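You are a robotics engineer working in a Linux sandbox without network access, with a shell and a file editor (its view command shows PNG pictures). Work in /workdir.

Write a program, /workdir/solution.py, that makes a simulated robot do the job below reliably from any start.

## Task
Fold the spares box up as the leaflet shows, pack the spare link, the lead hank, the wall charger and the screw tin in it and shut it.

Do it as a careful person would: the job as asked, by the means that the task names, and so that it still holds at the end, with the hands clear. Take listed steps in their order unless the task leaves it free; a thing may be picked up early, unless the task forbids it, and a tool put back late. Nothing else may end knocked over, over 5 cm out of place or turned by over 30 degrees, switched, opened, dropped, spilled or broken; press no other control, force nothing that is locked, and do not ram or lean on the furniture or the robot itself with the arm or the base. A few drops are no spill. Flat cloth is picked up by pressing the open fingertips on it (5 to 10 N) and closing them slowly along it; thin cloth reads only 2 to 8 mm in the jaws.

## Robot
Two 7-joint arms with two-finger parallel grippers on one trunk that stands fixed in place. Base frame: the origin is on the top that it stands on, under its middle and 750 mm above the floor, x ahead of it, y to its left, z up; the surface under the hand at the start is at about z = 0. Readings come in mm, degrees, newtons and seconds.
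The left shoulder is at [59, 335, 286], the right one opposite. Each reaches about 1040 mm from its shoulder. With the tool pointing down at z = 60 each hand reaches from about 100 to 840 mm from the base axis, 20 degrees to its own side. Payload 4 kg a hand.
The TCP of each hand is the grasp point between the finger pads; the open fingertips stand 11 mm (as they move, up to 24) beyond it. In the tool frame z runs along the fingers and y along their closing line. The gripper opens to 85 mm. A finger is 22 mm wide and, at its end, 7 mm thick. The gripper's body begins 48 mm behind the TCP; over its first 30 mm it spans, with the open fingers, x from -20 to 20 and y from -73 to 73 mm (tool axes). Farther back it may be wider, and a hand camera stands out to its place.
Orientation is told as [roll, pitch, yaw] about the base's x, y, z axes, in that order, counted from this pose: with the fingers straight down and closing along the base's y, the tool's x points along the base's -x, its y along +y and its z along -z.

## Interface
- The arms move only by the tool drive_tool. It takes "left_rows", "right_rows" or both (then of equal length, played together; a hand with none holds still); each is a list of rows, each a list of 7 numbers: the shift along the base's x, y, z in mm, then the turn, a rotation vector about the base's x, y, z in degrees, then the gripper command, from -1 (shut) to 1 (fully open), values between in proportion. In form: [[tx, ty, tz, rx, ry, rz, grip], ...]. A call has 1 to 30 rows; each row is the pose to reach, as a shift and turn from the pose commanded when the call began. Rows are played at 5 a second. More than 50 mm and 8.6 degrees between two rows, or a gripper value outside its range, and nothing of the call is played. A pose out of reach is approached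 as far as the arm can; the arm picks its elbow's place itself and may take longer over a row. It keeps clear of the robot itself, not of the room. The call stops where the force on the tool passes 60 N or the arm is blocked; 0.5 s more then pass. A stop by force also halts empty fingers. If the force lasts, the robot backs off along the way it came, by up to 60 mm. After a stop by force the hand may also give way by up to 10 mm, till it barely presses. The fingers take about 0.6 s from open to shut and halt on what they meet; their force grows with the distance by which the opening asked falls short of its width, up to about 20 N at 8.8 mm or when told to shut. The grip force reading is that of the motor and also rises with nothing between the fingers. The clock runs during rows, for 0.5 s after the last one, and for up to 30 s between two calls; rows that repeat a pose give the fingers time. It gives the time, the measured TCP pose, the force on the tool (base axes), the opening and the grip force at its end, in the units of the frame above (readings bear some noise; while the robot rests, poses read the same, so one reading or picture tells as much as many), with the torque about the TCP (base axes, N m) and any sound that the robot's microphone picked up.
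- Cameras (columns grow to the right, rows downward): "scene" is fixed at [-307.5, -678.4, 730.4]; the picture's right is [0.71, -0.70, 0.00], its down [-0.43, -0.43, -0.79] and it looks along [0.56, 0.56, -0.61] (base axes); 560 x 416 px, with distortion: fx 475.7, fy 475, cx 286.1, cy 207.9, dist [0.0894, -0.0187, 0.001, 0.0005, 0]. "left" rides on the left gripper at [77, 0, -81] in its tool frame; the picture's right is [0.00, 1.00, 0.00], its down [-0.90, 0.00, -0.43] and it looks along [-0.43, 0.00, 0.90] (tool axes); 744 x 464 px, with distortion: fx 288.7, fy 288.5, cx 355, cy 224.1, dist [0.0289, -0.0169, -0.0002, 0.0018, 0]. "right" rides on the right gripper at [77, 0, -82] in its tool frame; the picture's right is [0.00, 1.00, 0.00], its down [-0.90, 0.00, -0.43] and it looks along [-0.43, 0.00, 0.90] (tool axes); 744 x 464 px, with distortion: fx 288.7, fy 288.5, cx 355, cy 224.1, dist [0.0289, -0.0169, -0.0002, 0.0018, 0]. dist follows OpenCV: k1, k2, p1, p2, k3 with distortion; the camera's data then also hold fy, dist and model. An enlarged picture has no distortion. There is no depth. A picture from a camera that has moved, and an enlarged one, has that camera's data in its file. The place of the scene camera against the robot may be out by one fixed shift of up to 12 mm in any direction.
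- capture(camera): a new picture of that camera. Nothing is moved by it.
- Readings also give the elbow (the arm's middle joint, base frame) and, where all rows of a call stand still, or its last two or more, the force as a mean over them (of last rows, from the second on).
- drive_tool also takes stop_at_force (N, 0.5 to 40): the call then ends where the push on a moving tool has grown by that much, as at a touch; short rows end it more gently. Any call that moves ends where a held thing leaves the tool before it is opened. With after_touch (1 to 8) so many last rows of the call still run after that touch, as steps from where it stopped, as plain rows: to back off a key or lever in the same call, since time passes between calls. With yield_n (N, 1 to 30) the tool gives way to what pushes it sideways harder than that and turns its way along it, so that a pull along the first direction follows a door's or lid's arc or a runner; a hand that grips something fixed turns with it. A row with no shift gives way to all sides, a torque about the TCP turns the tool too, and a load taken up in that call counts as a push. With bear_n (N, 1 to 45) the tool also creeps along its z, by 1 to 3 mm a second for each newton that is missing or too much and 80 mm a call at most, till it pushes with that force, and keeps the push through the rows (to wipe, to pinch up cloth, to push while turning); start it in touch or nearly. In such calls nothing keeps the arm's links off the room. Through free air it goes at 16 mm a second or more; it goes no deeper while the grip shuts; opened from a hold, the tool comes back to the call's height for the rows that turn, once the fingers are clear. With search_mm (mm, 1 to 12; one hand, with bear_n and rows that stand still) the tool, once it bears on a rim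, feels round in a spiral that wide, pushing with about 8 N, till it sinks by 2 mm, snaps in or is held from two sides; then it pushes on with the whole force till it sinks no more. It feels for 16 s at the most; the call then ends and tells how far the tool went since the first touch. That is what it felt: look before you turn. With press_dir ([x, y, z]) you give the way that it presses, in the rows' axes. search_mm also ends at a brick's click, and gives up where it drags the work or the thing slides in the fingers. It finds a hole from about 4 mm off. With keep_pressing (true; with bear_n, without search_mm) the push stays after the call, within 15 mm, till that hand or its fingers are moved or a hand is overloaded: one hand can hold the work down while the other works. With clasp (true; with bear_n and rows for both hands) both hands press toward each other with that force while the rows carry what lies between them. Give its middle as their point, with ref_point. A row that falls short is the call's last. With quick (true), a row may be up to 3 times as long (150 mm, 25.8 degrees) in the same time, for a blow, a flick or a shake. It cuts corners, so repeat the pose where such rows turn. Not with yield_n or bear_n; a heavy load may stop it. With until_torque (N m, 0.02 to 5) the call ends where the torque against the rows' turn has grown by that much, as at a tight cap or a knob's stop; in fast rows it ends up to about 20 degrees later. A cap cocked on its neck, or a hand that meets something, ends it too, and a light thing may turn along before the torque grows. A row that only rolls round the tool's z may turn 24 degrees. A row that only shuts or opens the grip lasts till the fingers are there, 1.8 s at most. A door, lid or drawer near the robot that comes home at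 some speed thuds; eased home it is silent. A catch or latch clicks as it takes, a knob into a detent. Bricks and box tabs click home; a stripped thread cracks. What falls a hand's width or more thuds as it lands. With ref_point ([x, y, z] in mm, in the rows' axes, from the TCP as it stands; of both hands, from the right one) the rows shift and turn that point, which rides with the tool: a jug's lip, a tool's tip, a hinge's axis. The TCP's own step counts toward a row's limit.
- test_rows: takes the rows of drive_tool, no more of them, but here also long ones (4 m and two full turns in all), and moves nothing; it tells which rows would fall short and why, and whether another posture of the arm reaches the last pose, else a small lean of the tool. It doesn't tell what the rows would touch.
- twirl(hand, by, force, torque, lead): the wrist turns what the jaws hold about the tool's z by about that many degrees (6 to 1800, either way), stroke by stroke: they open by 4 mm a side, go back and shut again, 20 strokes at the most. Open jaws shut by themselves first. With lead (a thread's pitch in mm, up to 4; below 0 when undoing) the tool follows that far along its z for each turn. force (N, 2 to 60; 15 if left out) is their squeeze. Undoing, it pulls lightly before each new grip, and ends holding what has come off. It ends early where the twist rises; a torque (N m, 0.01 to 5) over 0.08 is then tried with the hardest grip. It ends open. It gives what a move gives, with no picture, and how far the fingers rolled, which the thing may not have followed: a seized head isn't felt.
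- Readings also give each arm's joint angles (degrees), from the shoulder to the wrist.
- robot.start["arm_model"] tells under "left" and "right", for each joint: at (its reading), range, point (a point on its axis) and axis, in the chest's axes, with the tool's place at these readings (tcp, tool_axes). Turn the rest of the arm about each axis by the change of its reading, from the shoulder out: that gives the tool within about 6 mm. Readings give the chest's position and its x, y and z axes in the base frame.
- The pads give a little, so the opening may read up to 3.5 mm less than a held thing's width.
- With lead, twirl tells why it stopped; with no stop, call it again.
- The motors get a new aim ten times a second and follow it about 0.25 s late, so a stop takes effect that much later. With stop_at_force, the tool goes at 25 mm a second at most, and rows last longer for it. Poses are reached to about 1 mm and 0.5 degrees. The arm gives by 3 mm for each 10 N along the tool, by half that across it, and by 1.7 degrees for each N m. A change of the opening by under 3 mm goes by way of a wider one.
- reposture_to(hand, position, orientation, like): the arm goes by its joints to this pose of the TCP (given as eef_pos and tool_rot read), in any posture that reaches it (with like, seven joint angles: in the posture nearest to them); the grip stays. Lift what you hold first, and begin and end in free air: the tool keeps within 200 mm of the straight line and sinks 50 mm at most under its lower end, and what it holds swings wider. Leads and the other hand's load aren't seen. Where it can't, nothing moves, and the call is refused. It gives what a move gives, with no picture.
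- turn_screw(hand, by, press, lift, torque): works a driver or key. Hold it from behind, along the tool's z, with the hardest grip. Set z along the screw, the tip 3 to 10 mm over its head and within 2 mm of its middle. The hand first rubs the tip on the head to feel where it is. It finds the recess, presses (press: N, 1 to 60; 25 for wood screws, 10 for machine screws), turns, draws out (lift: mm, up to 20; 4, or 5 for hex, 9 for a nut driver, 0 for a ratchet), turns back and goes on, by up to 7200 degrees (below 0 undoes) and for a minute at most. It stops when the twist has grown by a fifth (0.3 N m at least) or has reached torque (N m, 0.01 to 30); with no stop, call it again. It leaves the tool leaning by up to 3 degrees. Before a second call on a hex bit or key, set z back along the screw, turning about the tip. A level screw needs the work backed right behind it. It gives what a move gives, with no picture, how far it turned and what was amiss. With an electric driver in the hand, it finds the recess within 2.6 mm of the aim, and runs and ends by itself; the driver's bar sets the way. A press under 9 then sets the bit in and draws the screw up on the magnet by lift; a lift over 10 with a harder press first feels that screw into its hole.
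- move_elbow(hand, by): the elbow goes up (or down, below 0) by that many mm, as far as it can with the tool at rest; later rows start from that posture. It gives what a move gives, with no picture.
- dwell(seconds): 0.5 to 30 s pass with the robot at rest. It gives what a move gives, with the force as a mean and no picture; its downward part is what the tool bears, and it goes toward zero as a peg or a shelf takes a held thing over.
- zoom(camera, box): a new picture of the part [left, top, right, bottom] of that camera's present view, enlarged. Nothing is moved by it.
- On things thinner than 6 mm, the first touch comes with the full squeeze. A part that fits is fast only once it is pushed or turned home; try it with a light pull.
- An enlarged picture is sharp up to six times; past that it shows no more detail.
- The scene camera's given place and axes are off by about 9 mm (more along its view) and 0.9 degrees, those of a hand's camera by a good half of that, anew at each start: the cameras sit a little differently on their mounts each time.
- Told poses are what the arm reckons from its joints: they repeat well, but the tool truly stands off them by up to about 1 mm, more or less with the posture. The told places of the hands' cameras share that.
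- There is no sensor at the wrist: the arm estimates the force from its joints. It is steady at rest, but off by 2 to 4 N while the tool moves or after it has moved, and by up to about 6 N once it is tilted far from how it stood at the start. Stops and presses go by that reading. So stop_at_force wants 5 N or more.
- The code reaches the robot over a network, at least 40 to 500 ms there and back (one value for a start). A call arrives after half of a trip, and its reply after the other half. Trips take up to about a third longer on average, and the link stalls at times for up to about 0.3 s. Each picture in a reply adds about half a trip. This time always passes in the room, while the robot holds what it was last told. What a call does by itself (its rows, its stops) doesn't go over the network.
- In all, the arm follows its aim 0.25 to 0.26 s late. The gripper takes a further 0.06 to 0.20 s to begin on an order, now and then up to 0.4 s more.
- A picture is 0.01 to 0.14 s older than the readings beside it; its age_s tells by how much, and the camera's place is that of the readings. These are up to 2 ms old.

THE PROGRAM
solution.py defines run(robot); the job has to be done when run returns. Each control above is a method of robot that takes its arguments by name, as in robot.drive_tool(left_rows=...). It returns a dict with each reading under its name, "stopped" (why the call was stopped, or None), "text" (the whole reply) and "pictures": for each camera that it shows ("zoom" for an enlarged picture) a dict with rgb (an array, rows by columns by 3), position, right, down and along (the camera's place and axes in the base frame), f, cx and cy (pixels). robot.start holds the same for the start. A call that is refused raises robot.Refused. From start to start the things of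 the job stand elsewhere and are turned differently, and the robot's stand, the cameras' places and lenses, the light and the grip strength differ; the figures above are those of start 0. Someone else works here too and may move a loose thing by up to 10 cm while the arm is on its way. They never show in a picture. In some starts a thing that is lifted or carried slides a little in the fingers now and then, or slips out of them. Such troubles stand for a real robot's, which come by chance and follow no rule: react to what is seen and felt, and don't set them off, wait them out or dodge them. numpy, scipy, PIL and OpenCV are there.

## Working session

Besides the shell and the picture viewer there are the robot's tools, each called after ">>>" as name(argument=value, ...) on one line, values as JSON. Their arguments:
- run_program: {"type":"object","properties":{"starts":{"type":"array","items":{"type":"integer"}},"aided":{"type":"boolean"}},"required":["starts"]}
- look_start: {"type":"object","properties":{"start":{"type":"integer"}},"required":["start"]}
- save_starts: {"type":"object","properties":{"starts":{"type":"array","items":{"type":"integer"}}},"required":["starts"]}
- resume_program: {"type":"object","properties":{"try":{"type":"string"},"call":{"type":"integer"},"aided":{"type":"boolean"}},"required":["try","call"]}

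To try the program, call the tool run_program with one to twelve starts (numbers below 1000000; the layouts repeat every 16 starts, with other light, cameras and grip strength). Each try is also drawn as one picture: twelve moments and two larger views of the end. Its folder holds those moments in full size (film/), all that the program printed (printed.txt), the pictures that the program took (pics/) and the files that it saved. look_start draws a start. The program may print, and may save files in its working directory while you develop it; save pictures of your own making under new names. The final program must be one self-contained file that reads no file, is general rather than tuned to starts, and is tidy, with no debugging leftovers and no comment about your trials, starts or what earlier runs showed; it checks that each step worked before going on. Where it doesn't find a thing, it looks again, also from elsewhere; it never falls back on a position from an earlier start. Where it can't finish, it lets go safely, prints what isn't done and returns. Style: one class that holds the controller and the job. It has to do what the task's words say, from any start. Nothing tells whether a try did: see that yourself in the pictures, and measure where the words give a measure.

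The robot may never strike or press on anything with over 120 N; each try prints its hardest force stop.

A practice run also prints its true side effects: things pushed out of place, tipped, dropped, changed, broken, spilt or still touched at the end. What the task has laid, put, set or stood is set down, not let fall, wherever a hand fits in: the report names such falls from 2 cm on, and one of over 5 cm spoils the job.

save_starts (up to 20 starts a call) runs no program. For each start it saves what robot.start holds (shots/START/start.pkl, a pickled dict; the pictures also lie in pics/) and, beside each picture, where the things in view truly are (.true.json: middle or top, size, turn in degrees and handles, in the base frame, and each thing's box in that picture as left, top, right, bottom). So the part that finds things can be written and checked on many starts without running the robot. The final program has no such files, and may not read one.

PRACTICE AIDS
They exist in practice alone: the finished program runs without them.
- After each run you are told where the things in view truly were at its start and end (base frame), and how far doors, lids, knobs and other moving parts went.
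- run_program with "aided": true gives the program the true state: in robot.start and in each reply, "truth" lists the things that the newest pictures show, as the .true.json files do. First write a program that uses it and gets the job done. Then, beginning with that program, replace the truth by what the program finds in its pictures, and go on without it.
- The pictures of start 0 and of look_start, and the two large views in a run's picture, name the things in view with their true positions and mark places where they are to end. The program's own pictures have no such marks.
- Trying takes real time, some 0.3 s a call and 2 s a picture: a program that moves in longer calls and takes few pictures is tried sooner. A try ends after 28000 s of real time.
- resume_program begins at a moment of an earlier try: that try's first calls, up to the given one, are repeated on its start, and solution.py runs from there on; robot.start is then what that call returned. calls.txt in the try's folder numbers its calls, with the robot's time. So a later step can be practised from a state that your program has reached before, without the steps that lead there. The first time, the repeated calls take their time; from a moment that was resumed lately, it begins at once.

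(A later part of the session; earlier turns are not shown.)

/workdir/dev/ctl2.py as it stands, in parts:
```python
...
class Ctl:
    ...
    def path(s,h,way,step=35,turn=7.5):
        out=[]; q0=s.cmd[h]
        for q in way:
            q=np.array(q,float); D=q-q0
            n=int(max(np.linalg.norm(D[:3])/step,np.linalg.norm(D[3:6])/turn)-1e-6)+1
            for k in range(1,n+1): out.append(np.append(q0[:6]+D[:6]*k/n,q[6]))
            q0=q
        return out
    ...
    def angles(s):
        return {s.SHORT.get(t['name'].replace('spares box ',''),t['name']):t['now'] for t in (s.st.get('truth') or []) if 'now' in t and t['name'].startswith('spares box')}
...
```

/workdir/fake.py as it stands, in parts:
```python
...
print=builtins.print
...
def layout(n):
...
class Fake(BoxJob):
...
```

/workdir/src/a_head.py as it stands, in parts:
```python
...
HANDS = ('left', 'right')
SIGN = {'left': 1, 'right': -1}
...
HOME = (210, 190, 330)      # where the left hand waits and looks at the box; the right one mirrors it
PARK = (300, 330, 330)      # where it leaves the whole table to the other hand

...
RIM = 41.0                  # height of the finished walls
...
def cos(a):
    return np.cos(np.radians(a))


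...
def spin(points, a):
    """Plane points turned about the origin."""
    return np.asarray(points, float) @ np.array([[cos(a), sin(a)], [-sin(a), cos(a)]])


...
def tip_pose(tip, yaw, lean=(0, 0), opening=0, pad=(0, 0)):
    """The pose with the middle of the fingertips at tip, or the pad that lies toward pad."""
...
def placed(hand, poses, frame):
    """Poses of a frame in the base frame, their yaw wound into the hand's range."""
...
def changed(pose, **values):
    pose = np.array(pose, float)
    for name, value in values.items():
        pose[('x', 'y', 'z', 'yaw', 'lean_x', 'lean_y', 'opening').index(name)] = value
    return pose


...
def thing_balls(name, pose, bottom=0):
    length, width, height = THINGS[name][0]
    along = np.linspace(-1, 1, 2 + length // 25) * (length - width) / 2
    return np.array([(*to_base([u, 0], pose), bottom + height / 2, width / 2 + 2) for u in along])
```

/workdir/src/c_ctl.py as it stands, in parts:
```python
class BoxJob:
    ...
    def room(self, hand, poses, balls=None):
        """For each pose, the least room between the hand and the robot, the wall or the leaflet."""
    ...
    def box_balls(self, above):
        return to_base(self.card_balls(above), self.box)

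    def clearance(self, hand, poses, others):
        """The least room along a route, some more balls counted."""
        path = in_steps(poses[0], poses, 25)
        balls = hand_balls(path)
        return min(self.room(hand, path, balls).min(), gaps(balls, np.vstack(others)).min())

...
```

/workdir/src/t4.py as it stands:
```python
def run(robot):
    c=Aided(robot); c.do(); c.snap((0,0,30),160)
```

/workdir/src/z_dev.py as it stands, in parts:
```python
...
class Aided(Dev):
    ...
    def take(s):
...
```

```bash
cd /workdir; cat src/d_ops.py
```

```text
    # ------------------------------------------------------------------ the strokes of each fold

    @staticmethod
    def across(crease, out, camera):
        """A maker of poses whose outer pad (or inner one) is x outside a crease and z above the table."""
        out = np.array(out, float)
        yaw = np.degrees(np.arctan2(out[1], out[0])) + 90 * camera

        def at(x, z, opening=60, lean=4.8, pad=1):
            return tip_pose([*(crease + x * out), z], yaw, lean * out, opening, pad * out)
        return at

    @staticmethod
    def prise(at, width, bite):
        """Strokes that press a pad on a panel's edge and take it up by friction, half way."""
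        return [[at(width + 6, z) for z in (9, 3, -0.8, -0.8)] + [at(width + x, -0.8 + min(x, 0) / 15) for x in np.linspace(3, -bite, 7)],
                [at((width - bite) * cos(a), (width - 3) * sin(a) - 0.8 - bite / 15) for a in (4, 10, 17, 24, 31, 38, 45)]]

    def panel_work(self, creases, out, width, r, most, bite, spots):
        """Prise a panel up, get under it and bend it far over, so that it springs back to upright."""
        ways = []
        for (rank, crease), camera in itertools.product(enumerate(creases), (1, -1)):
            at = self.across(crease, out, camera)

            def over(a):
                push = np.interp(a, (most - 25, most), (0, 7))
                return at(r * cos(a) + 1.5 * sin(a), 1.5 + r * sin(a) - 1.5 * cos(a) - push, 46)

            ways.append((rank, [
                *self.prise(at, width, bite),
                [at(0.8 * width, 0.45 * width), at(width + 4, 8), at(width + 5, 3, 46), at(width + 5, 2, 46)],
                [at(width * cos(a) - 2, max(2, width * sin(a) - 11), 46) for a in range(20, 81, 10)] + [at(1.5, r - 2, 46)],
                [*map(over, np.linspace(100, most - 28, 4)), *[over(most - a) for a in (20, 13, 6, 0, 0, 0)]],
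                [*map(over, np.linspace(most - 15, 90, 5)), at(12, r, 46), at(14, r + 22, 46)]]))
        return Work(ways, holds_at(spots), [])

    def side_work(self, side, attempt=0):
        return self.panel_work([(u, side * SIDE) for u in (45, 20, -20, -45)], (0, side), WALL, 33, 168, 14 + 3 * attempt,
                               [(u, -side * 50, CARD) for u in (-20, 0, 20)])

    def wing_work(self, side, attempt):
        return self.panel_work([(u, side * WING) for u in (176, 160)], (0, side), WING_WIDTH, 21, 170, 15 + 3 * attempt,
                               [(u, -side * 50, CARD) for u in (165, 185)])

    def flap_work(self, attempt):
        return self.panel_work([(END + WALL + LID, v) for v in (30, -30, 50, -50)], (1, 0), FLAP_WIDTH, 22.5, 175, 24 + 2 * attempt,
                               [(160, v, CARD) for v in (-50, -25, 0, 25, 50)])

    def ear_work(self, side, end):
        """Sweep an ear round; a back one right up to the side, so that it stays square.

        The pad starts low and rises as it goes: else the side tips in and the ear digs into the card."""
        most = 160 if end > 0 else 120
        start = self.angles[ear_name(side, end)] - 16
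        keys = np.array([(-62, 25, 41, 8), (-30, 28, 22, 8), (0, 40, 1, 9), (30, 39, -15, 14), (60, 28, -27, 20), (90, 13, -32, 24)])
        ways = []
        for tilt, yaw in itertools.product(((0, 3), (0, -3), (0, -8), (9, -6), (-9, -6), (14, -9), (-14, -9)), (0, 180)):
            def at(along, out, z, opening):
                return tip_pose([end * (EAR + along), side * (99 + out), z], yaw, (tilt[0], side * tilt[1]), opening, (0, side))

            def pad(a):
                return at(*[np.interp(a, keys[:, 0], keys[:, k]) for k in (1, 2, 3)], 36)

            def shut(a):
                return at(35 * cos(a), 1 - 35 * sin(a), 24, 0)

            ways.append((0.4 * abs(tilt[0]) - 0.5 * tilt[1], [
                [*map(pad, np.linspace(start, 90, 11)), *map(shut, (68, 68, *np.linspace(80, most, 6)))],
                [*map(shut, range(most, 34, -20))]]))
        return Work(ways, holds_at([(u, -side * v, CARD) for u in (0, 25, -25) for v in (45, 62)]), [])

    def front_work(self, strokes):
        ways = [(0, strokes(self.across((-END, side * v), (-1, 0), camera)))
                for v, side, camera in itertools.product((35, 12), (1, -1), (1, -1))]
        return Work(ways, holds_at([(u, v, CARD) for u in (0, 18) for v in (0, -25, 25, -55, 55)]), [])

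    def curl_work(self, attempt):
        """Fold the inner wall flat onto the front wall, so that it springs back to a right angle.

        Pushing along the inner wall as it rises makes its own crease give way, not the wall top's."""
        def strokes(at):
            return [self.prise(at, FRONT_WIDTH, 15)[0],
                    [at(*p) for p in ((64.5, 1), (64, 4), (63.5, 8))],
                    [at(x, z, 60, lean) for x, z, lean in ((62.5, 11, 4), (61, 15, 2))],
                    [at(x, z, 60, lean) for x, z, lean in ((59, 18, 0), (56, 21, -3))],
                    [at(x, z, 60, lean) for x, z, lean in ((53, 24, -6), (50, 26, -9))],
                    [at(x, z, 60, lean) for x, z, lean in ((46, 27, -12), (42, 27, -14))],
                    [at(x, z, 60, lean) for x, z, lean in ((58, 24, -7), (74, 16, 0), (82, 10, 0))],
                    [at(*p, 60, 0) for p in ((72, 10), (66, 13), (61, 18), (56, 24), (51, 27))],
                    [at(*p, 60, 0) for p in ((46, 28), (40, 27), (34, 25))],
                    [at(*p, 60, 0) for p in ((29, 22), (25, 18), (22, 13))],
                    [at(*p, 60, 0) for p in ((20, 9), (19, 6))],
                    [at(*p, 60, 0) for p in ((21, 15), (28, 30), (42, 34), (56, 34))]]
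        return self.front_work(strokes)

    def roll_work(self, attempt):
        """Raise the front wall, roll the inner wall over the ears and pinch the two together."""
        def strokes(at):
            return [[at(54, 20), at(54, 5), at(54, -0.8), *self.prise(at, 44, 11)[0][3:]],
                    self.prise(at, 44, 11)[1],
                    [at(x, z, 60, lean) for x, z, lean in ((20, 28, 7), (15, 31, 9), (11, 33, 11), (8, 35, 13), (4, 37, 15),
                                                           (1, 38, 17), (-2, 39, 18), (-5, 40, 19))],
                    [at(-5, 40, opening, 19) for opening in (55, 50, 46, 41, 37, 33, 33)],
                    [at(*p) for p in ((-2, 37, 33, 18), (0, 34, 33, 17), (1, 32, 33, 13), (2, 31, 33, 8))],
                    [at(*p) for p in ((2, 30, 33, 3), (2, 27, 33, 0), (2, 24, 33, 0), (2, 21, 30, 0))],
                    [at(*p, 0) for p in ((2, 18, 27), (2, 15, 23), (2, 13, 19), (2, 12, 16))],
                    [at(2, 12, 12, 0), at(1, 12, 8, 0)],
                    [at(-4.5, 12, 0, 0)] * 3]
        return self.front_work(strokes)._replace(then=self.press_tabs)

    def press_tabs(self, hand, presser):
        """While one hand pinches the front wall, the other presses on its top till the tabs click."""
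        u, v = from_base(self.measured(hand), self.box)
        poses = placed(presser, np.array([tip_pose([u - 1, -np.sign(v) * far, RIM], yaw, (0, -np.sign(v) * lean))
                                          for far in (50, 70) for yaw in range(0, 360, 90) for lean in (0, 7, 14, -7)]), self.box)
        rooms = np.minimum(self.room(presser, poses), gaps(hand_balls(poses), self.arm_balls(hand)))
        press = poses[np.argmax(np.minimum(rooms, 14) - 0.4 * np.hypot(poses[:, 4], poses[:, 5]))]
        self.travel(presser, changed(press, z=press[2] + 12))
        self.heard = ''
        self.go(presser, [changed(press, z=press[2] + dz) for dz in (4, 0, -4, -8)])
        pinch = self.aim[hand]
        for _ in range(3):
            if self.heard.count('click') < 2:
                self.go(hand, [changed(pinch, opening=self.state[hand + '_gripper_width'] + 3)] * 2)
                self.go(hand, [pinch, pinch, changed(pinch, z=pinch[2] - 4)])
        if self.heard.count('click') < 2:
            self.go(hand, [changed(pinch, opening=26)] * 2)
            raise Trouble('the tabs have not clicked')
        top = placed(hand, tip_pose([u, v, RIM], pinch[3] - self.box[2]), self.box)
        self.go(hand, [changed(pinch, opening=24)] * 2 + [changed(top, z=top[2] + 10, opening=w) for w in (24, 0, 0)])
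        self.go(hand, [changed(top, z=top[2] + dz) for dz in (3, -2, -6, -9, -9, 0, 10)])

    def shut_work(self, attempt):
        """Take the lid up by its edge and over, hold it back so that the flap goes in, and press it home."""
        def on_lid(slope, wall, r=LID):
            """A point on the outside of the lid, as (x, z) from the back crease."""
            return np.array([WALL * cos(wall) + r * cos(slope) + 1.5 * sin(slope),
                             1.5 + WALL * sin(wall) + r * sin(slope) - 1.5 * cos(slope)])

        def natural(slope):
            return np.interp(slope, (0, 104, 145, 180), (0, 60, 79, 90))

        slope = self.angles['back wall'] + self.angles['lid']
        x, z = on_lid(slope, self.angles['back wall'])
        ways = []
        for v, camera in itertools.product((40, -40), (1, -1)):
            at = self.across((END, v), (1, 0), camera)

            def lifting(a):
                bite, below = np.interp(a, (20, 50), (10, 0)), np.interp(a, (22, 55), (0, 14))
                return at(*(on_lid(a, natural(a)) - [bite, below]), 60, np.interp(a, (50, 90), (4.8, 0)))

            def closing(a, wall, r, opening, lean=0, push=0):
                return at(*(on_lid(a, wall, r) - [0, push]), opening, lean)

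            if z < 25:
                start = [at(162.5 + dx, dz) for dx, dz in ((11, 12), (11, 1), (5, 1), (0, 1), (-5, 1), (-10, 1))]
                start += map(lifting, (2, 4, 6, 9, 12, 16, 20, 25))
            else:
                start = [at(x + 14, z - 14, 60, 0)]
            ways.append((0, [
                start + [lifting(a) for a in range(30, 91, 6) if a > slope],
                [closing(a, natural(a), 109, 50) for a in range(96, 145, 6)],
                [closing(*p) for p in ((149, 79, 104, 46), (153, 79, 98, 43), (157, 79, 93, 40))],
                [closing(*p) for p in ((160, 79, 90, 37), (163, 79, 90, 37))],
                [closing(*p) for p in ((165, 79, 90, 37), (167, 80, 90, 37))],
                [closing(*p) for p in ((169, 81, 90, 37), (171, 83, 90, 37))],
                [closing(*p) for p in ((173, 85, 90, 37, 2), (175, 87, 91, 37, 5))],
                [closing(*p) for p in ((177, 89, 94, 37, 8), (179, 90, 97, 37, 10))],
                [closing(180, 90, 100, 37, 10, push) for push in (2, 5, 7, 7)],
                [closing(180, 90, 100, 37, 10, push) for push in (3, 0, -3, -6, -12, -25)]]))
        edge = [on_lid(a, natural(a)) + reach * np.array([-sin(a), cos(a)]) for a in range(90, 166, 8) for reach in (0, 26)]
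        swept = [(END + x, v, z, 0) for x, z in edge for v in np.linspace(-85, 85, 18)]
        spots = [(-END, side * v, RIM) for side in (1, -1) for v in (80, 60)]
        return Work(ways, holds_at(spots, range(0, 360, 90), (0, -6)), [swept])
```

```bash
cd /workdir; cat src/e_things.py src/g_job.py src/z_dev.py; cat t4.py; cat fake.py; cat mk2.sh lg.sh
```

```text
    # ------------------------------------------------------------------ carrying the things

    def plan_carry(self, name, goals):
        """The best (hand, poses, width) to take a thing to one of the goals (x, y, angle, z), or None."""
        length, width, height = THINGS[name][0]
        start = self.things[name]
        others = [thing_balls(other, pose) for other, pose in self.things.items() if other != name]
        near, tall = [*others, self.box_balls(0)], self.box_balls(CARRY_Z - 2)
        if length == width:
            grips = [(0, a, width) for a in range(0, 360, 30)]
        else:
            grips = [(u, a, width) for a in (0, 180) for u in ((0, 14, -14) if length > 80 else (0,))]
        leans = [(0, 0), (10, 0), (-10, 0), (0, 7), (0, -7), (20, 0), (-20, 0), (12, 12), (12, -12), (-12, 12), (-12, -12)]
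        options = []
        for hand, (u, a, span), lean in itertools.product(HANDS, grips, leans):
            grip = tip_pose([u, 0, height / 4 + 0.4 * abs(lean[1]) + 0.1 * abs(lean[0])], a, spin(lean, a), span)
            take = placed(hand, grip, start)
            room = self.clearance(hand, [changed(take, opening=span + 16, z=z) for z in (take[2], 140)], near)
            cost = 0.3 * abs(lean[0]) + 0.7 * abs(lean[1]) + 0.3 * abs(u) + 0.01 * np.linalg.norm(self.home(hand)[:2] - take[:2])
            if room > -4:
                options.append((min(room, 12) - cost, cost, room, hand, grip, take, span, a))
        best, top = None, -np.inf
        for bound, cost, room, hand, grip, take, span, a in sorted(options, key=lambda option: -option[0]):
            for goal, flip in itertools.product(goals, (0, 180)):
                if bound <= top:
                    return best
                end = np.array([*goal[:2], goal[2] + flip - (a if length == width else 0)])
                put = placed(hand, grip, end) + [0, 0, goal[3] - 1, 0, 0, 0, 0]
                up, over = (changed(pose, z=take[2] + CARRY_Z) for pose in (take, put))
                beside = to_base([from_base(put, self.box)[0], np.sign(from_base(take, self.box)[1]) * 165], self.box)
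                ways = [[up, over]] + [[up, changed(pose, x=beside[0], y=beside[1]), over] for pose in (over, up)]
                for way in ways:
                    path = in_steps(up, way, 25)
                    for pose in path:       # the lean turns with the hand, so that the thing stays level
                        pose[4:6] = spin(take[4:6], pose[3] - take[3])
                    load = np.vstack([thing_balls(name, (*pose[:2], start[2] + pose[3] - take[3]), CARRY_Z) for pose in path])
                    least = min(room, self.clearance(hand, [*path, put], [tall]), gaps(load, tall),
                                self.clearance(hand, [changed(put, opening=span + 10)], others) + 6,
                                (np.hypot(load[:, 0], load[:, 1]) - load[:, 3]).min() - 38)
                    score = min(least, 12) - cost - 0.01 * abs(put[3] - take[3]) - 0.5 * (len(way) - 2)
                    if least > -4 and score > top:
                        best, top = (hand, np.array([take, *path, put]), span), score
        return best

    def carry(self, name, goals):
        """Take a thing from where it lies now and set it down at one of the goals."""
        for _ in range(4):
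            plan = self.plan_carry(name, goals)
            if plan is None:
                raise Trouble(f'no hand can carry the {name}')
            hand, path, span = plan
            self.go_home(OTHER[hand], place=PARK)
            self.travel(hand, changed(path[0], z=120, opening=span + 16))
            before = self.things[name]
            self.see_thing(name, hand)
            if np.linalg.norm(self.things[name][:2] - before[:2]) < 2 and abs(wrap(self.things[name][2] - before[2], 180)) < 4:
                break
        else:
            raise Trouble(f'the {name} does not stay where it was seen')
        take = changed(path[0], opening=span + 16)
        self.go(hand, [changed(take, z=take[2] + 26)])
        if self.go(hand, [take], stop_at_force=15):
            raise Trouble(f'a finger has met something beside the {name}')
        path[:, 6] = 0
        self.go(hand, [path[0]] * 4)
        held = self.state[hand + '_gripper_width']
        if not 0.6 * span < held < span + 6:
            self.go(hand, [take] * 3)
            raise Trouble(f'the hand has missed the {name}')
        self.load = hand
        self.go(hand, path[1:-1], 25, carrying=True)
        if abs(self.state[hand + '_gripper_width'] - held) > 6:
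            raise Slipped(f'the {name} has slipped')
        self.go(hand, [changed(path[-1], z=path[-1, 2] + 24)], carrying=True)
        self.set_down(hand, path[-1, 2])
        self.things[name] = np.array([*path[-1, :2], self.things[name][2] + path[-1, 3] - path[0, 3]])
        self.go_home(hand)

    def set_down(self, hand, z):
        """Lower what the hand holds until it stands, then let go of it."""
        self.go(hand, [changed(self.aim[hand], z=z)], carrying=True, stop_at_force=10)
        self.load = None
        self.go(hand, [changed(self.aim[hand], opening=min(self.state[hand + '_gripper_width'] + 11, 85))] * 3)

    def clear_table(self, boxes, balls=None):
        """Lay aside what is in the way of the box at these poses, or of the fingers. True if there was any."""
        footprint = self.footprint()
        card = np.vstack([to_base(footprint, box) for box in boxes])
        zone = np.column_stack([card, np.full((len(card), 2), (10, 0))])
        for name, pose in self.things.items():
            body = thing_balls(name, pose)
            if name in self.packed or (gaps(body, zone) > 3 and (balls is None or gaps(body, balls) > 0)):
                continue
            taken = np.vstack([zone, self.box_balls(0), *[thing_balls(*item) for item in self.things.items() if item[0] != name]])
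            spots = []
            for x, y in itertools.product(range(150, int(min(self.edge_x, self.wall_x)) - 70, 25), range(-300, 301, 15)):
                body = thing_balls(name, (x, y, 0))
                if gaps(body, taken) > 35 and abs(y - boxes[-1][1]) > 200 and self.box_room(body[:, :2], np.zeros(3)) > 60:
                    spots.append((x, y, 0, 0))
            spots.sort(key=lambda spot: np.linalg.norm(pose[:2] - spot[:2]))
            self.carry(name, spots[:12])
            return True
        return False

    # ------------------------------------------------------------------ the job

    def back_off(self):
        """After trouble: put down what is held, free the fingers and take both hands away."""
        if self.load and self.state[self.load + '_gripper_width'] > 1:
            try:
                self.set_down(self.load, 10)
            except Slipped:
                pass
        self.load = None
        for hand in sorted(HANDS, key=lambda hand: -self.aim[hand][6]):
            if self.aim[hand][2] < 100:
                self.go(hand, [changed(self.aim[hand], z=self.aim[hand][2] + 8)])
        for hand in sorted(HANDS, key=lambda hand: -self.aim[hand][6]):
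            self.go_home(hand)

    def until(self, what, done, act, tries=4):
        """Look, and act until the look shows that the step is done."""
        for attempt in range(tries + 1):
            if done():
                return
            if attempt == tries:
                raise Trouble(f'could not {what}')
            try:
                act(attempt)
            except Trouble as trouble:
                print(f'While trying to {what}: {trouble}.')
                self.back_off()

    def stage(self, x, facing=0):
        """The box pose to start from when a place for some work is sought."""
        y = 28.0
        if self.leaflet is not None and self.leaflet[0] > 0:
            near = np.abs(self.leaflet[1]) - LEAFLET[1] / 2
            y = -np.sign(self.leaflet[1]) * max(y, 180 - near)
        return np.array([min(x, self.wall_x - 268), y, facing], float)

    def fold(self, name, least, work, wanted):
        def act(attempt):
            try:
                self.perform(work(attempt), wanted)
            finally:
                self.unsure.add(name)

        def done():
            self.see_box()
            return self.angles[name] >= least

        self.until(f'fold the {name}', done, act)

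    def fold_tray(self):
        facing = 0 if abs(wrap(self.box[2])) < 90 else 180
        wanted = self.stage(222, facing)
        sides = {'left': 1, 'right': -1}
        order = sorted(sides, key=lambda name: not self.cast(self.choices(self.side_work(sides[name])), self.box, 2))
        for name in order:
            self.fold(f'{name} side', 76, lambda attempt: self.side_work(sides[name], attempt), wanted)
        for name in order[::-1]:
            self.fold(f'{name} back ear', 80, lambda _: self.ear_work(sides[name], 1), wanted)
            self.fold(f'{name} front ear', 60, lambda _: self.ear_work(sides[name], -1), wanted)
        self.fold('inner wall', 55, self.curl_work, wanted)
        self.fold('front wall', 85, self.roll_work, wanted)

    def fold_lid(self):
        wanted = self.stage(min(160, self.edge_x - 205))
        for name, side in (('left', 1), ('right', -1)):
            self.fold(f'{name} lid wing', 78, lambda attempt: self.wing_work(side, attempt), wanted)
        self.fold('lid flap', 72, self.flap_work, wanted)

    def pack(self):
        for name, (_, place) in THINGS.items():
            def done():
                self.see_box()
                self.see_things()
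                return self.is_packed(name)

            def act(_):
                self.carry(name, [(*to_base(place[:2], self.box), self.box[2] + place[2], CARD)])

            self.until(f'pack the {name}', done, act, 6)
            self.packed.append(name)

    def is_packed(self, name):
        u, v = from_base(self.things[name], self.box)
        place = THINGS[name][1]
        return np.hypot(u - place[0], v - place[1]) < 12

    def shut(self):
        self.fold('lid', 85, self.shut_work, self.stage(175))

    def do(self):
        self.survey()
        self.fold_tray()
        self.fold_lid()
        self.pack()
        self.shut()


import builtins, time
def print(*a):
    with open('log.txt','a') as f: builtins.print(*a,file=f)
np.set_printoptions(suppress=True,precision=1,linewidth=200)
SHORT={'left side':'SL','right side':'SR','left front ear':'eLF','right front ear':'eRF','left back ear':'eLB','right back ear':'eRB','front wall':'h1','wall top':'h2','inner wall':'h3','back wall':'BW','lid':'lid','lid flap':'flap','left lid wing':'WL','right lid wing':'WR'}
class Dev(BoxJob):
    verbose=True
    def __init__(s,robot):
        s.calls=0; super().__init__(Counter(robot,s)); s.truth={}; s.last={}; s.note(s.state); s.infold=False
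    def resume(s,yaws,openings=(0,0)):
        for h,y,w in zip(HANDS,yaws,openings): s.aim[h][3]=y; s.aim[h]=s.measured(h); s.aim[h][6]=w
    def note(s,r):
        s.now=set()
        for t in r.get('truth') or []: n=t['name'].replace('spares box ',''); s.truth[n]=t; s.now.add(n)
    def true_box(s):
        L={'spares box':(0,0),'back wall':(66.6,0),'front wall':(-66.6,0),'left side':(0,96.45),'right side':(0,-96.45)}
        for n,q,par in (('lid',(104.5,0),['back wall']),('lid flap',(227.5,0),['back wall','lid'])):
            if all(k in s.truth and abs(s.truth[k]['now'])<2 for k in par): L[n]=q
        ks=[k for k in L if k in s.now]
        if len(ks)<2: return None
        A=np.array([L[k] for k in ks],float); P=np.array([s.truth[k].get('pivot',s.truth[k]['centre'])[:2] for k in ks])
        a=np.degrees(np.angle((((P-P.mean(0))@[1,1j])*np.conj((A-A.mean(0))@[1,1j])).sum()))
        return np.array([*(P.mean(0)-spin(A.mean(0),a)),a])
    def go(s,hand,poses,step=35.,carrying=False,**o):
        n=len(s.heard)
        try: return super().go(hand,poses,step,carrying,**o)
        finally:
            r=s.state; s.note(r)
            a={SHORT[k]:s.truth[k]['now'] for k in s.now if k in SHORT}
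            ch=' '.join('%s=%.0f'%(k,v) for k,v in sorted(a.items()) if abs(v-s.last.get(k,0))>1.9 and not s.last.__setitem__(k,v))
            b=s.true_box()
            if b is not None and not np.allclose(s.last.get('box',0),b,atol=1.5): s.last['box']=b; ch+=' box'+str(b)
            m=s.measured(hand); B=s.box if s.box is not None else np.zeros(3)
            g=lambda v:'('+','.join('%.0f'%x for x in v)+')'
            F=np.array(r[hand+'_wrist_force']); e=m[:3]-s.aim[hand][:3]
            if s.verbose and (m[2]<240 or ch or r['stopped']): print('%4.0f %s p%s e%s F%s w%.0f g%.0f'%(r['time'],hand[0],g([*from_base(m,B),m[2]]),g([*spin(e[:2],-B[2]),e[2]]),g([*spin(F[:2],-B[2]),F[2]]),r[hand+'_gripper_width'],r[hand+'_grip_force']),(r['stopped'] or '')[:70],s.heard[n:],'>>',ch)
    def set_up(s,work,wanted):
        t=time.process_time(); c=super().set_up(work,wanted)
        print('  cast',c[0],'start',c[1][0][0],'hold',c[2],'box',s.box,'cpu %.1f'%(time.process_time()-t)); return c
    def move_box(s,goal):
        print('  move box',s.box,'->',goal); return super().move_box(goal)
    def snap(s,p=(0,0,20),r=160):
        cam=s.robot.capture(camera='scene')['pictures']['scene']; d=to_base(p,s.box)-cam['position']
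        u,v=[cam['f']*(d@cam[k])/(d@cam['along'])+cam[c] for k,c in (('right','cx'),('down','cy'))]
        s.robot.zoom(camera='scene',box=[int(max(u-r*.7,0)),int(max(v-r*.6,0)),int(u+r*.7),int(v+r*.4)])
    def until(s,what,*a):
        print('==',what,'call',s.calls); return super().until(what,*a)
    def plan_carry(s,name,goals):
        t=time.process_time(); p=super().plan_carry(name,goals)
        print('  carry',name,s.things[name],p and (p[0],p[1][0],p[1][-1]),'cpu %.1f'%(time.process_time()-t)); return p
class Counter:
    def __init__(s,robot,owner): s.r=robot; s.o=owner; s.start=robot.start; s.Refused=robot.Refused
    def __getattr__(s,n):
        f=getattr(s.r,n)
        def g(*a,**k): s.o.calls+=1; return f(*a,**k)
        return g
class Aided(Dev):
    def look_down(s):
        if s.box is None: return
        h='left'; s.travel(h,np.array([s.box[0]+(50 if abs(s.box[2])<90 else 20),s.box[1],330,0,0,0,0.])); s.note(s.robot.capture(camera=h)); s.take(); s.go_home(h)
    def take(s):
        b=s.true_box()
        if b is not None: s.box=b
        for k in CREASES:
            if k in s.truth: s.angles[k]=s.truth[k]['now']
        for k in THINGS:
            if k in s.now or (k in s.truth and k not in s.things): s.things[k]=np.array([*s.truth[k]['centre'][:2],s.truth[k]['yaw']])
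        t=s.truth.get('box leaflet')
        if t: s.leaflet=np.array([*t['centre'][:2],t['yaw']+90])
    def survey(s):
        s.take(); s.go_home('right'); s.look_down()
        if abs(s.box[2])<90: s.wall_x=490
        else: s.edge_x=337
        print('survey',s.box,s.leaflet,s.things)
    def see_box(s):
        s.note(s.robot.capture(camera='scene')); s.take()
        if s.unsure-s.now or len(s.now&set(CREASES))<5: s.look_down()
        if s.unsure: print('  seen',{SHORT[k]:v for k,v in s.angles.items() if abs(v)>2})
        s.unsure=set()
    def see_things(s):
        if set(THINGS)-s.now: s.look_down()
    def see_thing(s,name,hand):
        s.note(s.robot.capture(camera=hand)); s.take()
import sys,json,glob,pickle,time,builtins,traceback
sys.path.insert(0,'/workdir')
import solution as S
from solution import *
print=builtins.print
S.print=builtins.print
POSE=json.load(open('/workdir/dev/true_pose.json'))
def layout(n):
    T={}
    for f in glob.glob(f'/workdir/shots/{n}/pics/*.true.json'):
        d=json.load(open(f)); d=d if isinstance(d,list) else d.get('things',d)
        for t in d: T[t['name']]=t
    th={k:np.array([*T[k]['centre'][:2],T[k]['yaw']],float) for k in THINGS if k in T}
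    guess={0:('screw tin',(130,-215,0)),4:('screw tin',(150,-230,0)),7:('screw tin',(150,-220,0)),11:('screw tin',(200,-215,0)),14:('spare link',(200,-220,170))}
    if n in guess: th[guess[n][0]]=np.array(guess[n][1],float)
    if n==4: th['wall charger']=np.array([40,-200,-80.])
    t=T.get('box leaflet'); lf=np.array([*t['centre'][:2],t['yaw']+90.]) if t else np.array([-200,400,0.])
    return np.array(POSE[str(n)]),th,lf
def elbow(hand,pose):
    s=np.array([59,335*SIGN[hand],286.]); w=wrists(pose); d=np.linalg.norm(w-s); e=(w-s)/d
    a=(421**2-315**2+d*d)/(2*d); h=np.sqrt(max(421**2-a*a,0)); up=np.array([0,0.3*SIGN[hand],1.]); up-=up@e*e
    return s+a*e+h*up/np.linalg.norm(up)
class R:
    def __init__(s,n): s.start=pickle.load(open(f'/workdir/shots/{n}/start.pkl','rb'))
EFFECT={'side':82,'lid wing':91,'lid flap':91,'back ear':90,'front ear':72,'inner wall':80}
class Fake(BoxJob):
    def __init__(s,n,verbose=True):
        super().__init__(R(n)); s.state=dict(s.state); s.box,s.things,s.leaflet=layout(n); s.rows_n=0; s.calls=0; s.v=verbose; s.ev=[]; s.width=3
        if abs(wrap(s.box[2]))<90: s.wall_x=490
        else: s.edge_x=337
    def say(s,*a):
        if s.v: print('   ',*a)
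    def measured(s,hand): return s.aim[hand].copy() if hasattr(s,'box') else super().measured(hand)
    def go(s,hand,poses,step=35.,carrying=False,**o):
        p=in_steps(s.aim[hand],poses,step); s.rows_n+=len(p); s.calls+=(len(p)+19)//20; s.aim[hand]=p[-1]
        s.state[hand+'_elbow']=elbow(hand,p[-1]); s.state[hand+'_gripper_width']=max(p[-1,6],s.width); s.heard+=' click click'
        return False
    def travel(s,hand,goal):
        try: super().travel(hand,goal)
        except Trouble:
            s.say('NO WAY',hand,s.aim[hand],goal,'other',s.aim[OTHER[hand]],s.route_room(hand,[s.aim[hand]]),s.route_room(hand,[goal]),s.room(hand,goal)); raise
    def survey(s): s.go_home()
    def see_box(s): s.go_home()
    def check_box(s,h): pass
    def see_things(s): pass
    def see_thing(s,name,hand): s.width=THINGS[name][0][1]
    def move_box(s,goal):
        s.width=3; s.say('move',s.box,'->',goal); b=s.box.copy(); super().move_box(goal)
        if not np.allclose(b,s.box): s.ev.append('move')
    def drag_box(s,goal): s.ev.append('drag'); super().drag_box(goal)
    def plan_carry(s,name,goals):
        t=time.time(); p=super().plan_carry(name,goals); s.ev.append(name.split()[1])
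        s.say('carry',name,s.things[name],len(goals),p and (p[0],p[1][0],p[1][-1]),'%.1fs'%(time.time()-t)); return p
    def set_up(s,work,wanted):
        t=time.time(); c=super().set_up(work,wanted); s.say('cast',c[0],c[1][0][0],c[2],'%.1fs'%(time.time()-t)); return c
    def fold(s,name,least,work,wanted):
        s.say('==',name); s.perform(work(0),wanted)
        for k,v in EFFECT.items():
            if name.endswith(k): s.angles[name]=v
        if name.endswith('side'):
            for e in ('front','back'): s.angles[name.replace('side',e+' ear')]=-43
        if name=='front wall': s.angles.update({'front wall':89,'wall top':86,'inner wall':93,'left side':89,'right side':89,'left front ear':89,'right front ear':89})
        if name in('inner wall','front wall'): s.box=s.box+[*spin([7,0],s.box[2]),0]
        if name=='lid flap': s.box=s.box+[-5,0,0]
    def until(s,what,done,act,tries=4): act(0)
if __name__=='__main__':
    ns=[int(a) for a in sys.argv[1:] if a.isdigit()]
    for n in ns:
        c=Fake(n,'v' in sys.argv); t=time.time()
        try: c.do(); r='ok'
        except Trouble as e: r='TROUBLE %s'%e
        print(n,r,'calls',c.calls,'rows',c.rows_n,'cpu %.0f'%(time.time()-t),c.box,c.ev,flush=True)
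#!/bin/bash
cd /workdir/src; cat [a-y]_*.py z_dev.py "$@" > ../solution.py; python3 -m pyflakes ../solution.py 2>/dev/null | head
#!/bin/bash
d=$(ls -d /workdir/runs/* | tail -1); f=$(find $d -name log.txt | head -1); cat $f | cut -c1-${1:-220}; tail -3 $d/printed.txtcat: t4.py: No such file or directory
```

```bash
cd /workdir; cat src/t4.py; cat dev/base.py; ls dev shots/0 shots/0/pics; cat start0/pics/000_left.json; ls runs | tail -3; ls runs/057*; nproc; free -g
```

```text
def run(robot):
    c=Aided(robot); c.do(); c.snap((0,0,30),160)
import numpy as np, cv2, pickle, json
from scipy.spatial.transform import Rotation as Rot
R0 = np.diag([-1.0, 1.0, -1.0])
def rot_of(rpy):
    return Rot.from_euler('xyz', rpy, degrees=True).as_matrix() @ R0
def rv(v): return Rot.from_rotvec(np.radians(v)).as_matrix()
def project(cam, P):
    d = np.asarray(P, float) - cam['position']
    z = d @ np.asarray(cam['along']); z = np.maximum(z, 1e-3)
    x = d @ np.asarray(cam['right']) / z; y = d @ np.asarray(cam['down']) / z
    if cam.get('dist') is not None:
        k1,k2,p1,p2,k3 = cam['dist']
        r2 = np.minimum(x*x+y*y, 2.5)
        s = 1+r2*(k1+r2*(k2+r2*k3))
        x, y = x*s+2*p1*x*y+p2*(r2+2*x*x), y*s+p1*(r2+2*y*y)+2*p2*x*y
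    return np.stack([cam['f']*x+cam['cx'], cam.get('fy',cam['f'])*y+cam['cy']], -1)
def ortho(cam, origin, ex, ey, w, h, res):
    u,v = np.meshgrid(np.arange(int(w/res))*res, np.arange(int(h/res))*res)
    P = np.asarray(origin,float)+u[...,None]*np.asarray(ex,float)+v[...,None]*np.asarray(ey,float)
    uv = project(cam,P).astype(np.float32)
    return cv2.remap(cam['rgb'],uv[...,0],uv[...,1],cv2.INTER_CUBIC)
def loadpic(p):
    from PIL import Image
    c = json.load(open(p[:-4]+'.json')); 
    for k in ('position','right','down','along'): c[k]=np.array(c[k])
    c['rgb']=np.array(Image.open(p).convert('RGB')); return c
dev:
base.py
ctl.py
ctl2.py
e1.py
e10.py
e11.py
e12.py
e13.py
e14.py
e15.py
e2.py
e3.py
e4.py
e5.py
e6.py
e7.py
e8.py
e9.py
ops.py
ops2.py
true_local.json
true_pose.json

shots/0:
pics
start.pkl

shots/0/pics:
000_left.json
000_left.png
000_left.true.json
000_right.json
000_right.png
000_right.true.json
000_scene.json
000_scene.png
000_scene.true.json
{"position": [355.4, 157.8, 424.1], "right": [-0.0011, 1.0, -0.0008], "down": [0.9023, 0.0014, 0.4312], "along": [0.4312, -0.0002, -0.9023], "f": 288.7, "cx": 355.0, "cy": 224.1, "fy": 288.5, "dist": [0.0289, -0.0169, -0.0002, 0.0018, 0], "model": "radial", "age_s": 0.107}055_start9
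056_start9
057_start9
calls.txt
film
film.png
log.txt
pics
printed.txt
solution.py
2
               total        used        free      shared  buff/cache   available
Mem:               3           0           3           0           0           3
Swap:              0           0           0
```

View /workdir/start0/pics/000_scene.png

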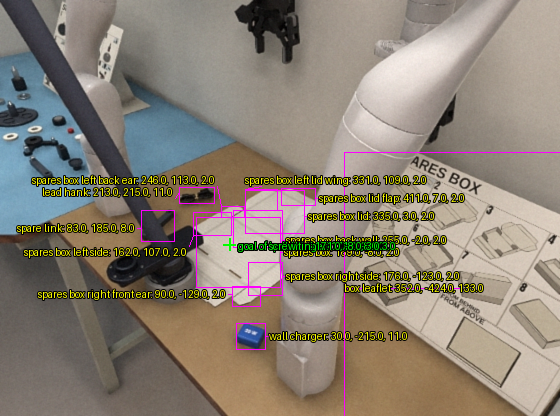

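```bash
cd /workdir; python3 - <<'E'
import re
p='src/d_ops.py'; s=open(p).read()
old=s[s.index("        poses = placed(presser, np.array([tip_pose([u - 1"):s.index("        rooms = np.minimum(self.room(presser")]
new='''        side = SIGN[presser] * np.sign(cos(self.box[2]))
        poses = placed(presser, np.array([tip_pose([u - 1, side * far, RIM], yaw, (0, side * lean))
                                          for far in (50, 70, 82) for yaw in range(0, 360, 90) for lean in (0, 7, 14, -7)]), self.box)
'''
s=s.replace(old,new); open(p,'w').write(s)
p='src/a_head.py'; s=open(p).read()
s=s.replace("PARK = (300, 330, 330) ","PARK = (290, 440, 370) "); open(p,'w').write(s)
E
./mk2.sh t4.py; export OMP_NUM_THREADS=1; (python3 fake.py 1 3 > /tmp/a.txt &  python3 fake.py 12 13 > /tmp/b.txt; wait); cat /tmp/a.txt /tmp/b.txt
```

```text
1 ok calls 221 rows 1962 cpu 18 [185.  75.   0.] ['move', 'move', 'move', 'link', 'hank', 'charger', 'tin', 'move']
3 ok calls 238 rows 2187 cpu 17 [175.  28.   0.] ['charger', 'move', 'move', 'link', 'hank', 'charger', 'tin', 'move']
12 TROUBLE no hand can carry the wall charger calls 183 rows 1647 cpu 17 [155.  28.   0.] ['hank', 'move', 'move', 'link', 'hank', 'charger']
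13 ok calls 234 rows 2052 cpu 19 [155.  28.   0.] ['link', 'hank', 'move', 'move', 'link', 'hank', 'charger', 'tin']
```

```bash
cd /workdir; export OMP_NUM_THREADS=1; python3 fake.py 12 v; python3 - <<'E'
import fake
for n in range(16):
    b,t,l=fake.layout(n); print(n,b,l,{k.split()[1]:v for k,v in t.items()})
E
```

```text
    == left side
    cast left [ 45.  112.1  30.4   0.    0.    4.8  60. ] [ 26.6 -53.3  26.  225.   16.   -8.    0. ] 0.6s
    == right side
    move [139.4 -43.9  -0.8] -> [222.  28.   0.]
    carry lead hank [212. 143.   4.] 12 ('right', array([212. , 143. ,  28.9,   4. ,   0. ,   0. ,  33. ]), array([300. , 240. ,  27.9,   0. ,   0. ,   0. ,  33. ])) 0.6s
    move [139.4 -43.9  -0.8] -> [222.  28.   0.]
    cast right [  20.  -112.1   30.4    0.     0.    -4.8   60. ] [23.3 56.6 26.  45.   8.  16.   0. ] 1.5s
    == right back ear
    cast right [  88.5 -121.4   32.     0.     0.    -3.    36. ] [-25.   45.   27.1   0.    0.    0.    0. ] 1.9s
    == right front ear
    cast right [ -88.5 -119.    30.1  180.     0.     3.    36. ] [ 25.   62.   27.1 180.    0.    0.    0. ] 1.3s
    == left back ear
    cast left [ 88.5 121.4  32.    0.    0.    3.   36. ] [-25.  -45.   27.1   0.    0.    0.    0. ] 1.4s
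    == left front ear
    cast left [-85.  117.9  28.8   0.    9.   -6.   36. ] [ 25.  -48.4  26.9   0.    0.   -8.    0. ] 1.2s
    == inner wall
    cast left [-124.    35.    30.4  270.    -4.8    0.    60. ] [ 24.6  -3.3  26.  180.   16.   -8.    0. ] 1.9s
    == front wall
    cast left [-92.3  35.   41.4  90.   -4.8   0.   60. ] [ 24.6  -3.3  26.  270.   16.   -8.    0. ] 2.0s
    == left lid wing
    cast left [176.   97.7  30.4   0.    0.    4.8  60. ] [185.  -53.4  26.9 315.    0.   -8.    0. ] 0.3s
    == right lid wing
    cast right [176.  -97.7  30.4   0.    0.   -4.8  60. ] [185.   53.4  26.9  45.    0.    8.    0. ] 0.2s
    == lid flap
    move [236.  28.   0.] -> [160.  28.   0.]
    cast left [234.9  30.   30.4 -90.    4.8   0.   60. ] [156.7 -53.3  26.7   0.   -8.   -8.    0. ] 1.0s
    carry spare link [150. 220.  -2.] 1 ('right', array([ 150. ,  220. ,   28.3, -182. ,    0. ,    0. ,   19. ]), array([ 190. ,    3. ,   30.3, -270. ,    0. ,    0. ,   19. ])) 0.2s
    carry lead hank [300. 240.   0.] 1 ('left', array([300. , 240. ,  28.9,   0. ,   0. ,   0. ,  33. ]), array([156.5,  81. ,  30.9,   0. ,   0. ,   0. ,  33. ])) 0.2s
    carry wall charger [  32. -234.  -65.] 1 None 0.1s
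12 TROUBLE no hand can carry the wall charger calls 183 rows 1647 cpu 17 [155.  28.   0.] ['hank', 'move', 'move', 'link', 'hank', 'charger']
0 [169.   -7.9   3.8] [ 352. -424.   -1.] {'link': array([ 83., 185.,  21.]), 'hank': array([213., 215., -23.]), 'charger': array([  30., -215.,  -66.]), 'tin': array([ 130., -215.,    0.])}
1 [194.5  44.3  -0.2] [ 340. -305.   -2.] {'link': array([  9., 217.,  17.]), 'hank': array([254., 259.,  26.]), 'charger': array([  68., -147.,  -50.]), 'tin': array([ 149., -161.,  -74.])}
2 [160.8  -2.9 180.8] [-200.  400.    0.] {'link': array([ 208., -195.,  178.]), 'hank': array([  42., -208.,  150.]), 'charger': array([270., 207., 126.]), 'tin': array([ 88., 246.,  84.])}
3 [166.3 -21.1 175.7] [-200.  400.    0.] {'link': array([ 236., -241.,  164.]), 'hank': array([  43., -215.,  146.]), 'charger': array([152., 163., 111.]), 'tin': array([ 73., 227.,  84.])}
4 [197.1  -7.1 -12. ] [ 357. -409.    8.] {'link': array([ 16., 170.,  26.]), 'hank': array([154., 215., -15.]), 'tin': array([ 150., -230.,    0.]), 'charger': array([  40., -200.,  -80.])}
5 [164.  -36.3   4.1] [ 358. -374.    2.] {'link': array([ 17., 155., -31.]), 'hank': array([310., 140.,  21.]), 'charger': array([  10., -181.,  -79.]), 'tin': array([ 208., -211.,  -80.])}
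6 [187.7 -24.6  10.9] [ 327. -409.   -1.] {'link': array([ 23., 146.,   6.]), 'hank': array([211., 175.,  20.]), 'charger': array([  30., -238., -109.]), 'tin': array([ 181., -270., -112.])}
7 [187.8   2.6   9.7] [ 358. -408.    0.] {'link': array([ 84., 209., -21.]), 'hank': array([200., 197.,  -1.]), 'charger': array([  36., -210.,  -76.]), 'tin': array([ 150., -220.,    0.])}
8 [165.  -33.    9.5] [ 346. -382.   10.] {'link': array([ 16., 169.,  32.]), 'hank': array([164., 216.,  -6.]), 'charger': array([   7., -178., -107.]), 'tin': array([ 166., -264., -126.])}
9 [199.9 -16.   -5.8] [ 368. -372.    3.] {'link': array([132., 222.,   3.]), 'hank': array([270., 171.,  -3.]), 'charger': array([  55., -198., -120.]), 'tin': array([ 130., -263.,  -68.])}
10 [136.1  -2.3 181.9] [-200.  400.    0.] {'link': array([ 177., -259., -150.]), 'hank': array([  41., -251.,  178.]), 'charger': array([218., 193., 129.]), 'tin': array([133., 185.,  99.])}
11 [146.5  15.    7.3] [ 359. -401.   -3.] {'link': array([ 42., 173.,   7.]), 'hank': array([166., 214.,  -7.]), 'charger': array([ 105., -193., -102.]), 'tin': array([ 200., -215.,    0.])}
12 [139.4 -43.9  -0.8] [ 350. -401.    1.] {'link': array([150., 220.,  -2.]), 'hank': array([212., 143.,   4.]), 'charger': array([  32., -234.,  -65.]), 'tin': array([ 179., -256.,  -93.])}
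13 [190.4 -43.3  20.1] [ 318. -416.   -2.] {'link': array([ 65., 154.,  12.]), 'hank': array([247., 180.,   1.]), 'charger': array([  -1., -185., -109.]), 'tin': array([ 169., -275., -112.])}
14 [186.4  -4.9 174. ] [-200.  400.    0.] {'hank': array([  20., -185., -179.]), 'charger': array([170., 177.,  86.]), 'tin': array([118., 194.,  92.]), 'link': array([ 200., -220.,  170.])}
15 [131.6 -29.   -3.8] [ 368. -401.   -1.] {'link': array([ 33., 184., -26.]), 'hank': array([203., 221.,  17.]), 'charger': array([ 104., -230., -107.]), 'tin': array([ 194., -264.,  -56.])}
```

```bash
cd /workdir; export OMP_NUM_THREADS=1; cat > /tmp/t.py <<'E'
import sys; sys.path.insert(0,'/workdir')
from fake import *
c=Fake(12); c.box=np.array([155.,28,0])
c.angles.update({k:89 for k in c.angles if 'lid' not in k and 'back wall' not in k})
name='wall charger'; start=c.things[name]; span=34
near=[thing_balls(o,p) for o,p in c.things.items() if o!=name]+[c.box_balls(0)]
for hand in HANDS:
  for a in (0,180):
    for lean in [(0,0),(10,0),(-10,0),(20,0),(-20,0),(30,0),(-30,0),(36,0),(-36,0),(0,7),(0,-7),(12,12),(12,-12),(-12,12),(-12,-12)]:
        grip=tip_pose([0,0,5.5],a,spin(lean,a),span); take=placed(hand,grip,start)
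        r=c.clearance(hand,[changed(take,opening=span+16,z=z) for z in (take[2],140)],near)
        if r>-25: print(hand,a,lean,take,round(r))
E
python3 /tmp/t.py; grep -l "test_rows" dev/*.py; grep -h -A3 "test_rows" dev/e*.py | head -40
```

```text
left 180 (20, 0) [  28.6 -226.8   27.4  115.    -8.5   18.1   34. ] -11
left 180 (30, 0) [  27.1 -223.5   25.6  115.   -12.7   27.2   34. ] 13
left 180 (36, 0) [  26.2 -221.6   24.3  115.   -15.2   32.6   34. ] 0
left 180 (12, -12) [  34.3 -227.6   27.7  115.     5.8   15.9   34. ] -15
right 0 (-30, 0) [  27.1 -223.5   25.6  -65.   -12.7   27.2   34. ] 14
right 0 (-36, 0) [  26.2 -221.6   24.3  -65.   -15.2   32.6   34. ] 0
right 180 (30, 0) [  27.1 -223.5   25.6 -245.   -12.7   27.2   34. ] 13
right 180 (36, 0) [  26.2 -221.6   24.3 -245.   -15.2   32.6   34. ] 0
dev/e1.py
dev/e5.py
                r=robot.test_rows(**{h+'_rows':[[float(x) for x in q] for q in rows]})
                print(h,yaw,tgt,r['text'])
    print(r.keys())
    c.go('right',[260,-150,330],R0,85)
--
            r=robot.test_rows(**{h+'_rows':rows})
            print(h,x,o*y,yaw,r['text'][:400].replace('\n',' | '))
      if h=='right': c.go('right',[330,-230,250],R0)
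```

```bash
cd /workdir; ls runs/057_start9/pics | head -20; ls runs/057_start9/pics | wc -l; tail -5 runs/057_start9/calls.txt | cut -c1-250; cat runs/057_start9/printed.txt | tail -30 | cut -c1-250; cat shots/0/pics/000_left.true.json | head -c 1500
```

```text
197_left.json
197_left.png
232_scene.json
232_scene.png
233_zoom.json
233_zoom.png
234_scene.json
234_scene.png
236_left.json
236_left.png
238_scene.json
238_scene.png
251_scene.json
251_scene.png
252_scene.json
252_scene.png
265_scene.json
265_scene.png
266_scene.json
266_scene.png
34
303 740.5 s drive_tool
304 745.2 s drive_tool
305 750.0 s drive_tool
306 751.3 s drive_tool
307 751.6 s capture
Traceback (most recent call last):
  File "solution.py", line 1010, in run
    c.fold_lid(); c.snap((40,0,20),160)
    ~~~~~~~~~~^^
  File "solution.py", line 887, in fold_lid
    self.fold('back wall', 25, self.raise_work, wanted)
    ~~~~~~~~~^^^^^^^^^^^^^^^^^^^^^^^^^^^^^^^^^^^^^^^^^^
  File "solution.py", line 867, in fold
    self.until(f'fold the {name}', done, act)
    ~~~~~~~~~~^^^^^^^^^^^^^^^^^^^^^^^^^^^^^^^
  File "solution.py", line 964, in until
    print('==',what,'call',s.calls); return super().until(what,*a)
                                            ~~~~~~~~~~~~~^^^^^^^^^
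  File "solution.py", line 841, in until
    raise Trouble(f'could not {what}')
<run_path>.Trouble: could not fold the back wall
{"time_s": 0.0, "things": [{"name": "spares box", "centre": [169.0, -8.0, 2.0], "size": [193.0, 133.0, 3.0], "yaw": -86.0, "tilt": 0, "foot_top_z": [0.0, 3.0], "box": [122, -31, 208, -22]}, {"name": "spare link", "centre": [83.0, 185.0, 8.0], "size": [109.0, 19.0, 16.0], "yaw": 21.0, "tilt": 0, "foot_top_z": [0.0, 17.0]}, {"name": "spares box inside", "top": [171.0, -8.0, 3.0], "size": [166.0, 96.0], "yaw": -86.0}, {"name": "lead hank", "centre": [213.0, 215.0, 11.0], "size": [92.0, 33.0, 22.0], "yaw": -23.0, "tilt": 0, "foot_top_z": [0.0, 22.0], "box": [378, -32, 405, -8]}, {"name": "wall charger", "centre": [30.0, -215.0, 11.0], "size": [44.0, 34.0, 22.0], "yaw": -66.0, "tilt": 0, "foot_top_z": [0.0, 22.0]}, {"name": "box leaflet", "centre": [352.0, -424.0, 133.0], "size": [420.0, 193.0, 265.0], "yaw": -91.0, "tilt": 0, "foot_top_z": [0.0, 265.0], "box": [-45, -6, 96, 162]}, {"name": "spares box right lid wing", "centre": [344.0, -103.0, 2.0], "handles": [[353.0, -110.0, 2.0]], "moves": "turns", "axis": [-1.0, -0.06, 0.0], "pivot": [341.0, -89.0, 2.0], "now": 0.0, "shut_open": [90.0, 0.0], "box": [128, 22, 172, 119]}, {"name": "spares box left lid wing", "centre": [331.0, 109.0, 2.0], "handles": [[338.0, 117.0, 2.0]], "moves": "turns", "axis": [1.0, 0.06, 0.0], "pivot": [329.0, 94.0, 2.0], "now": 0.0, "shut_open": [90.0, 0.0], "box": [293, 11, 327, 110]}, {"name": "spares box right back ear", "centre": [261.0, -118.0, 2.0], "handles": [[277.0, -113.0, 2.0]], "moves": "turns
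```

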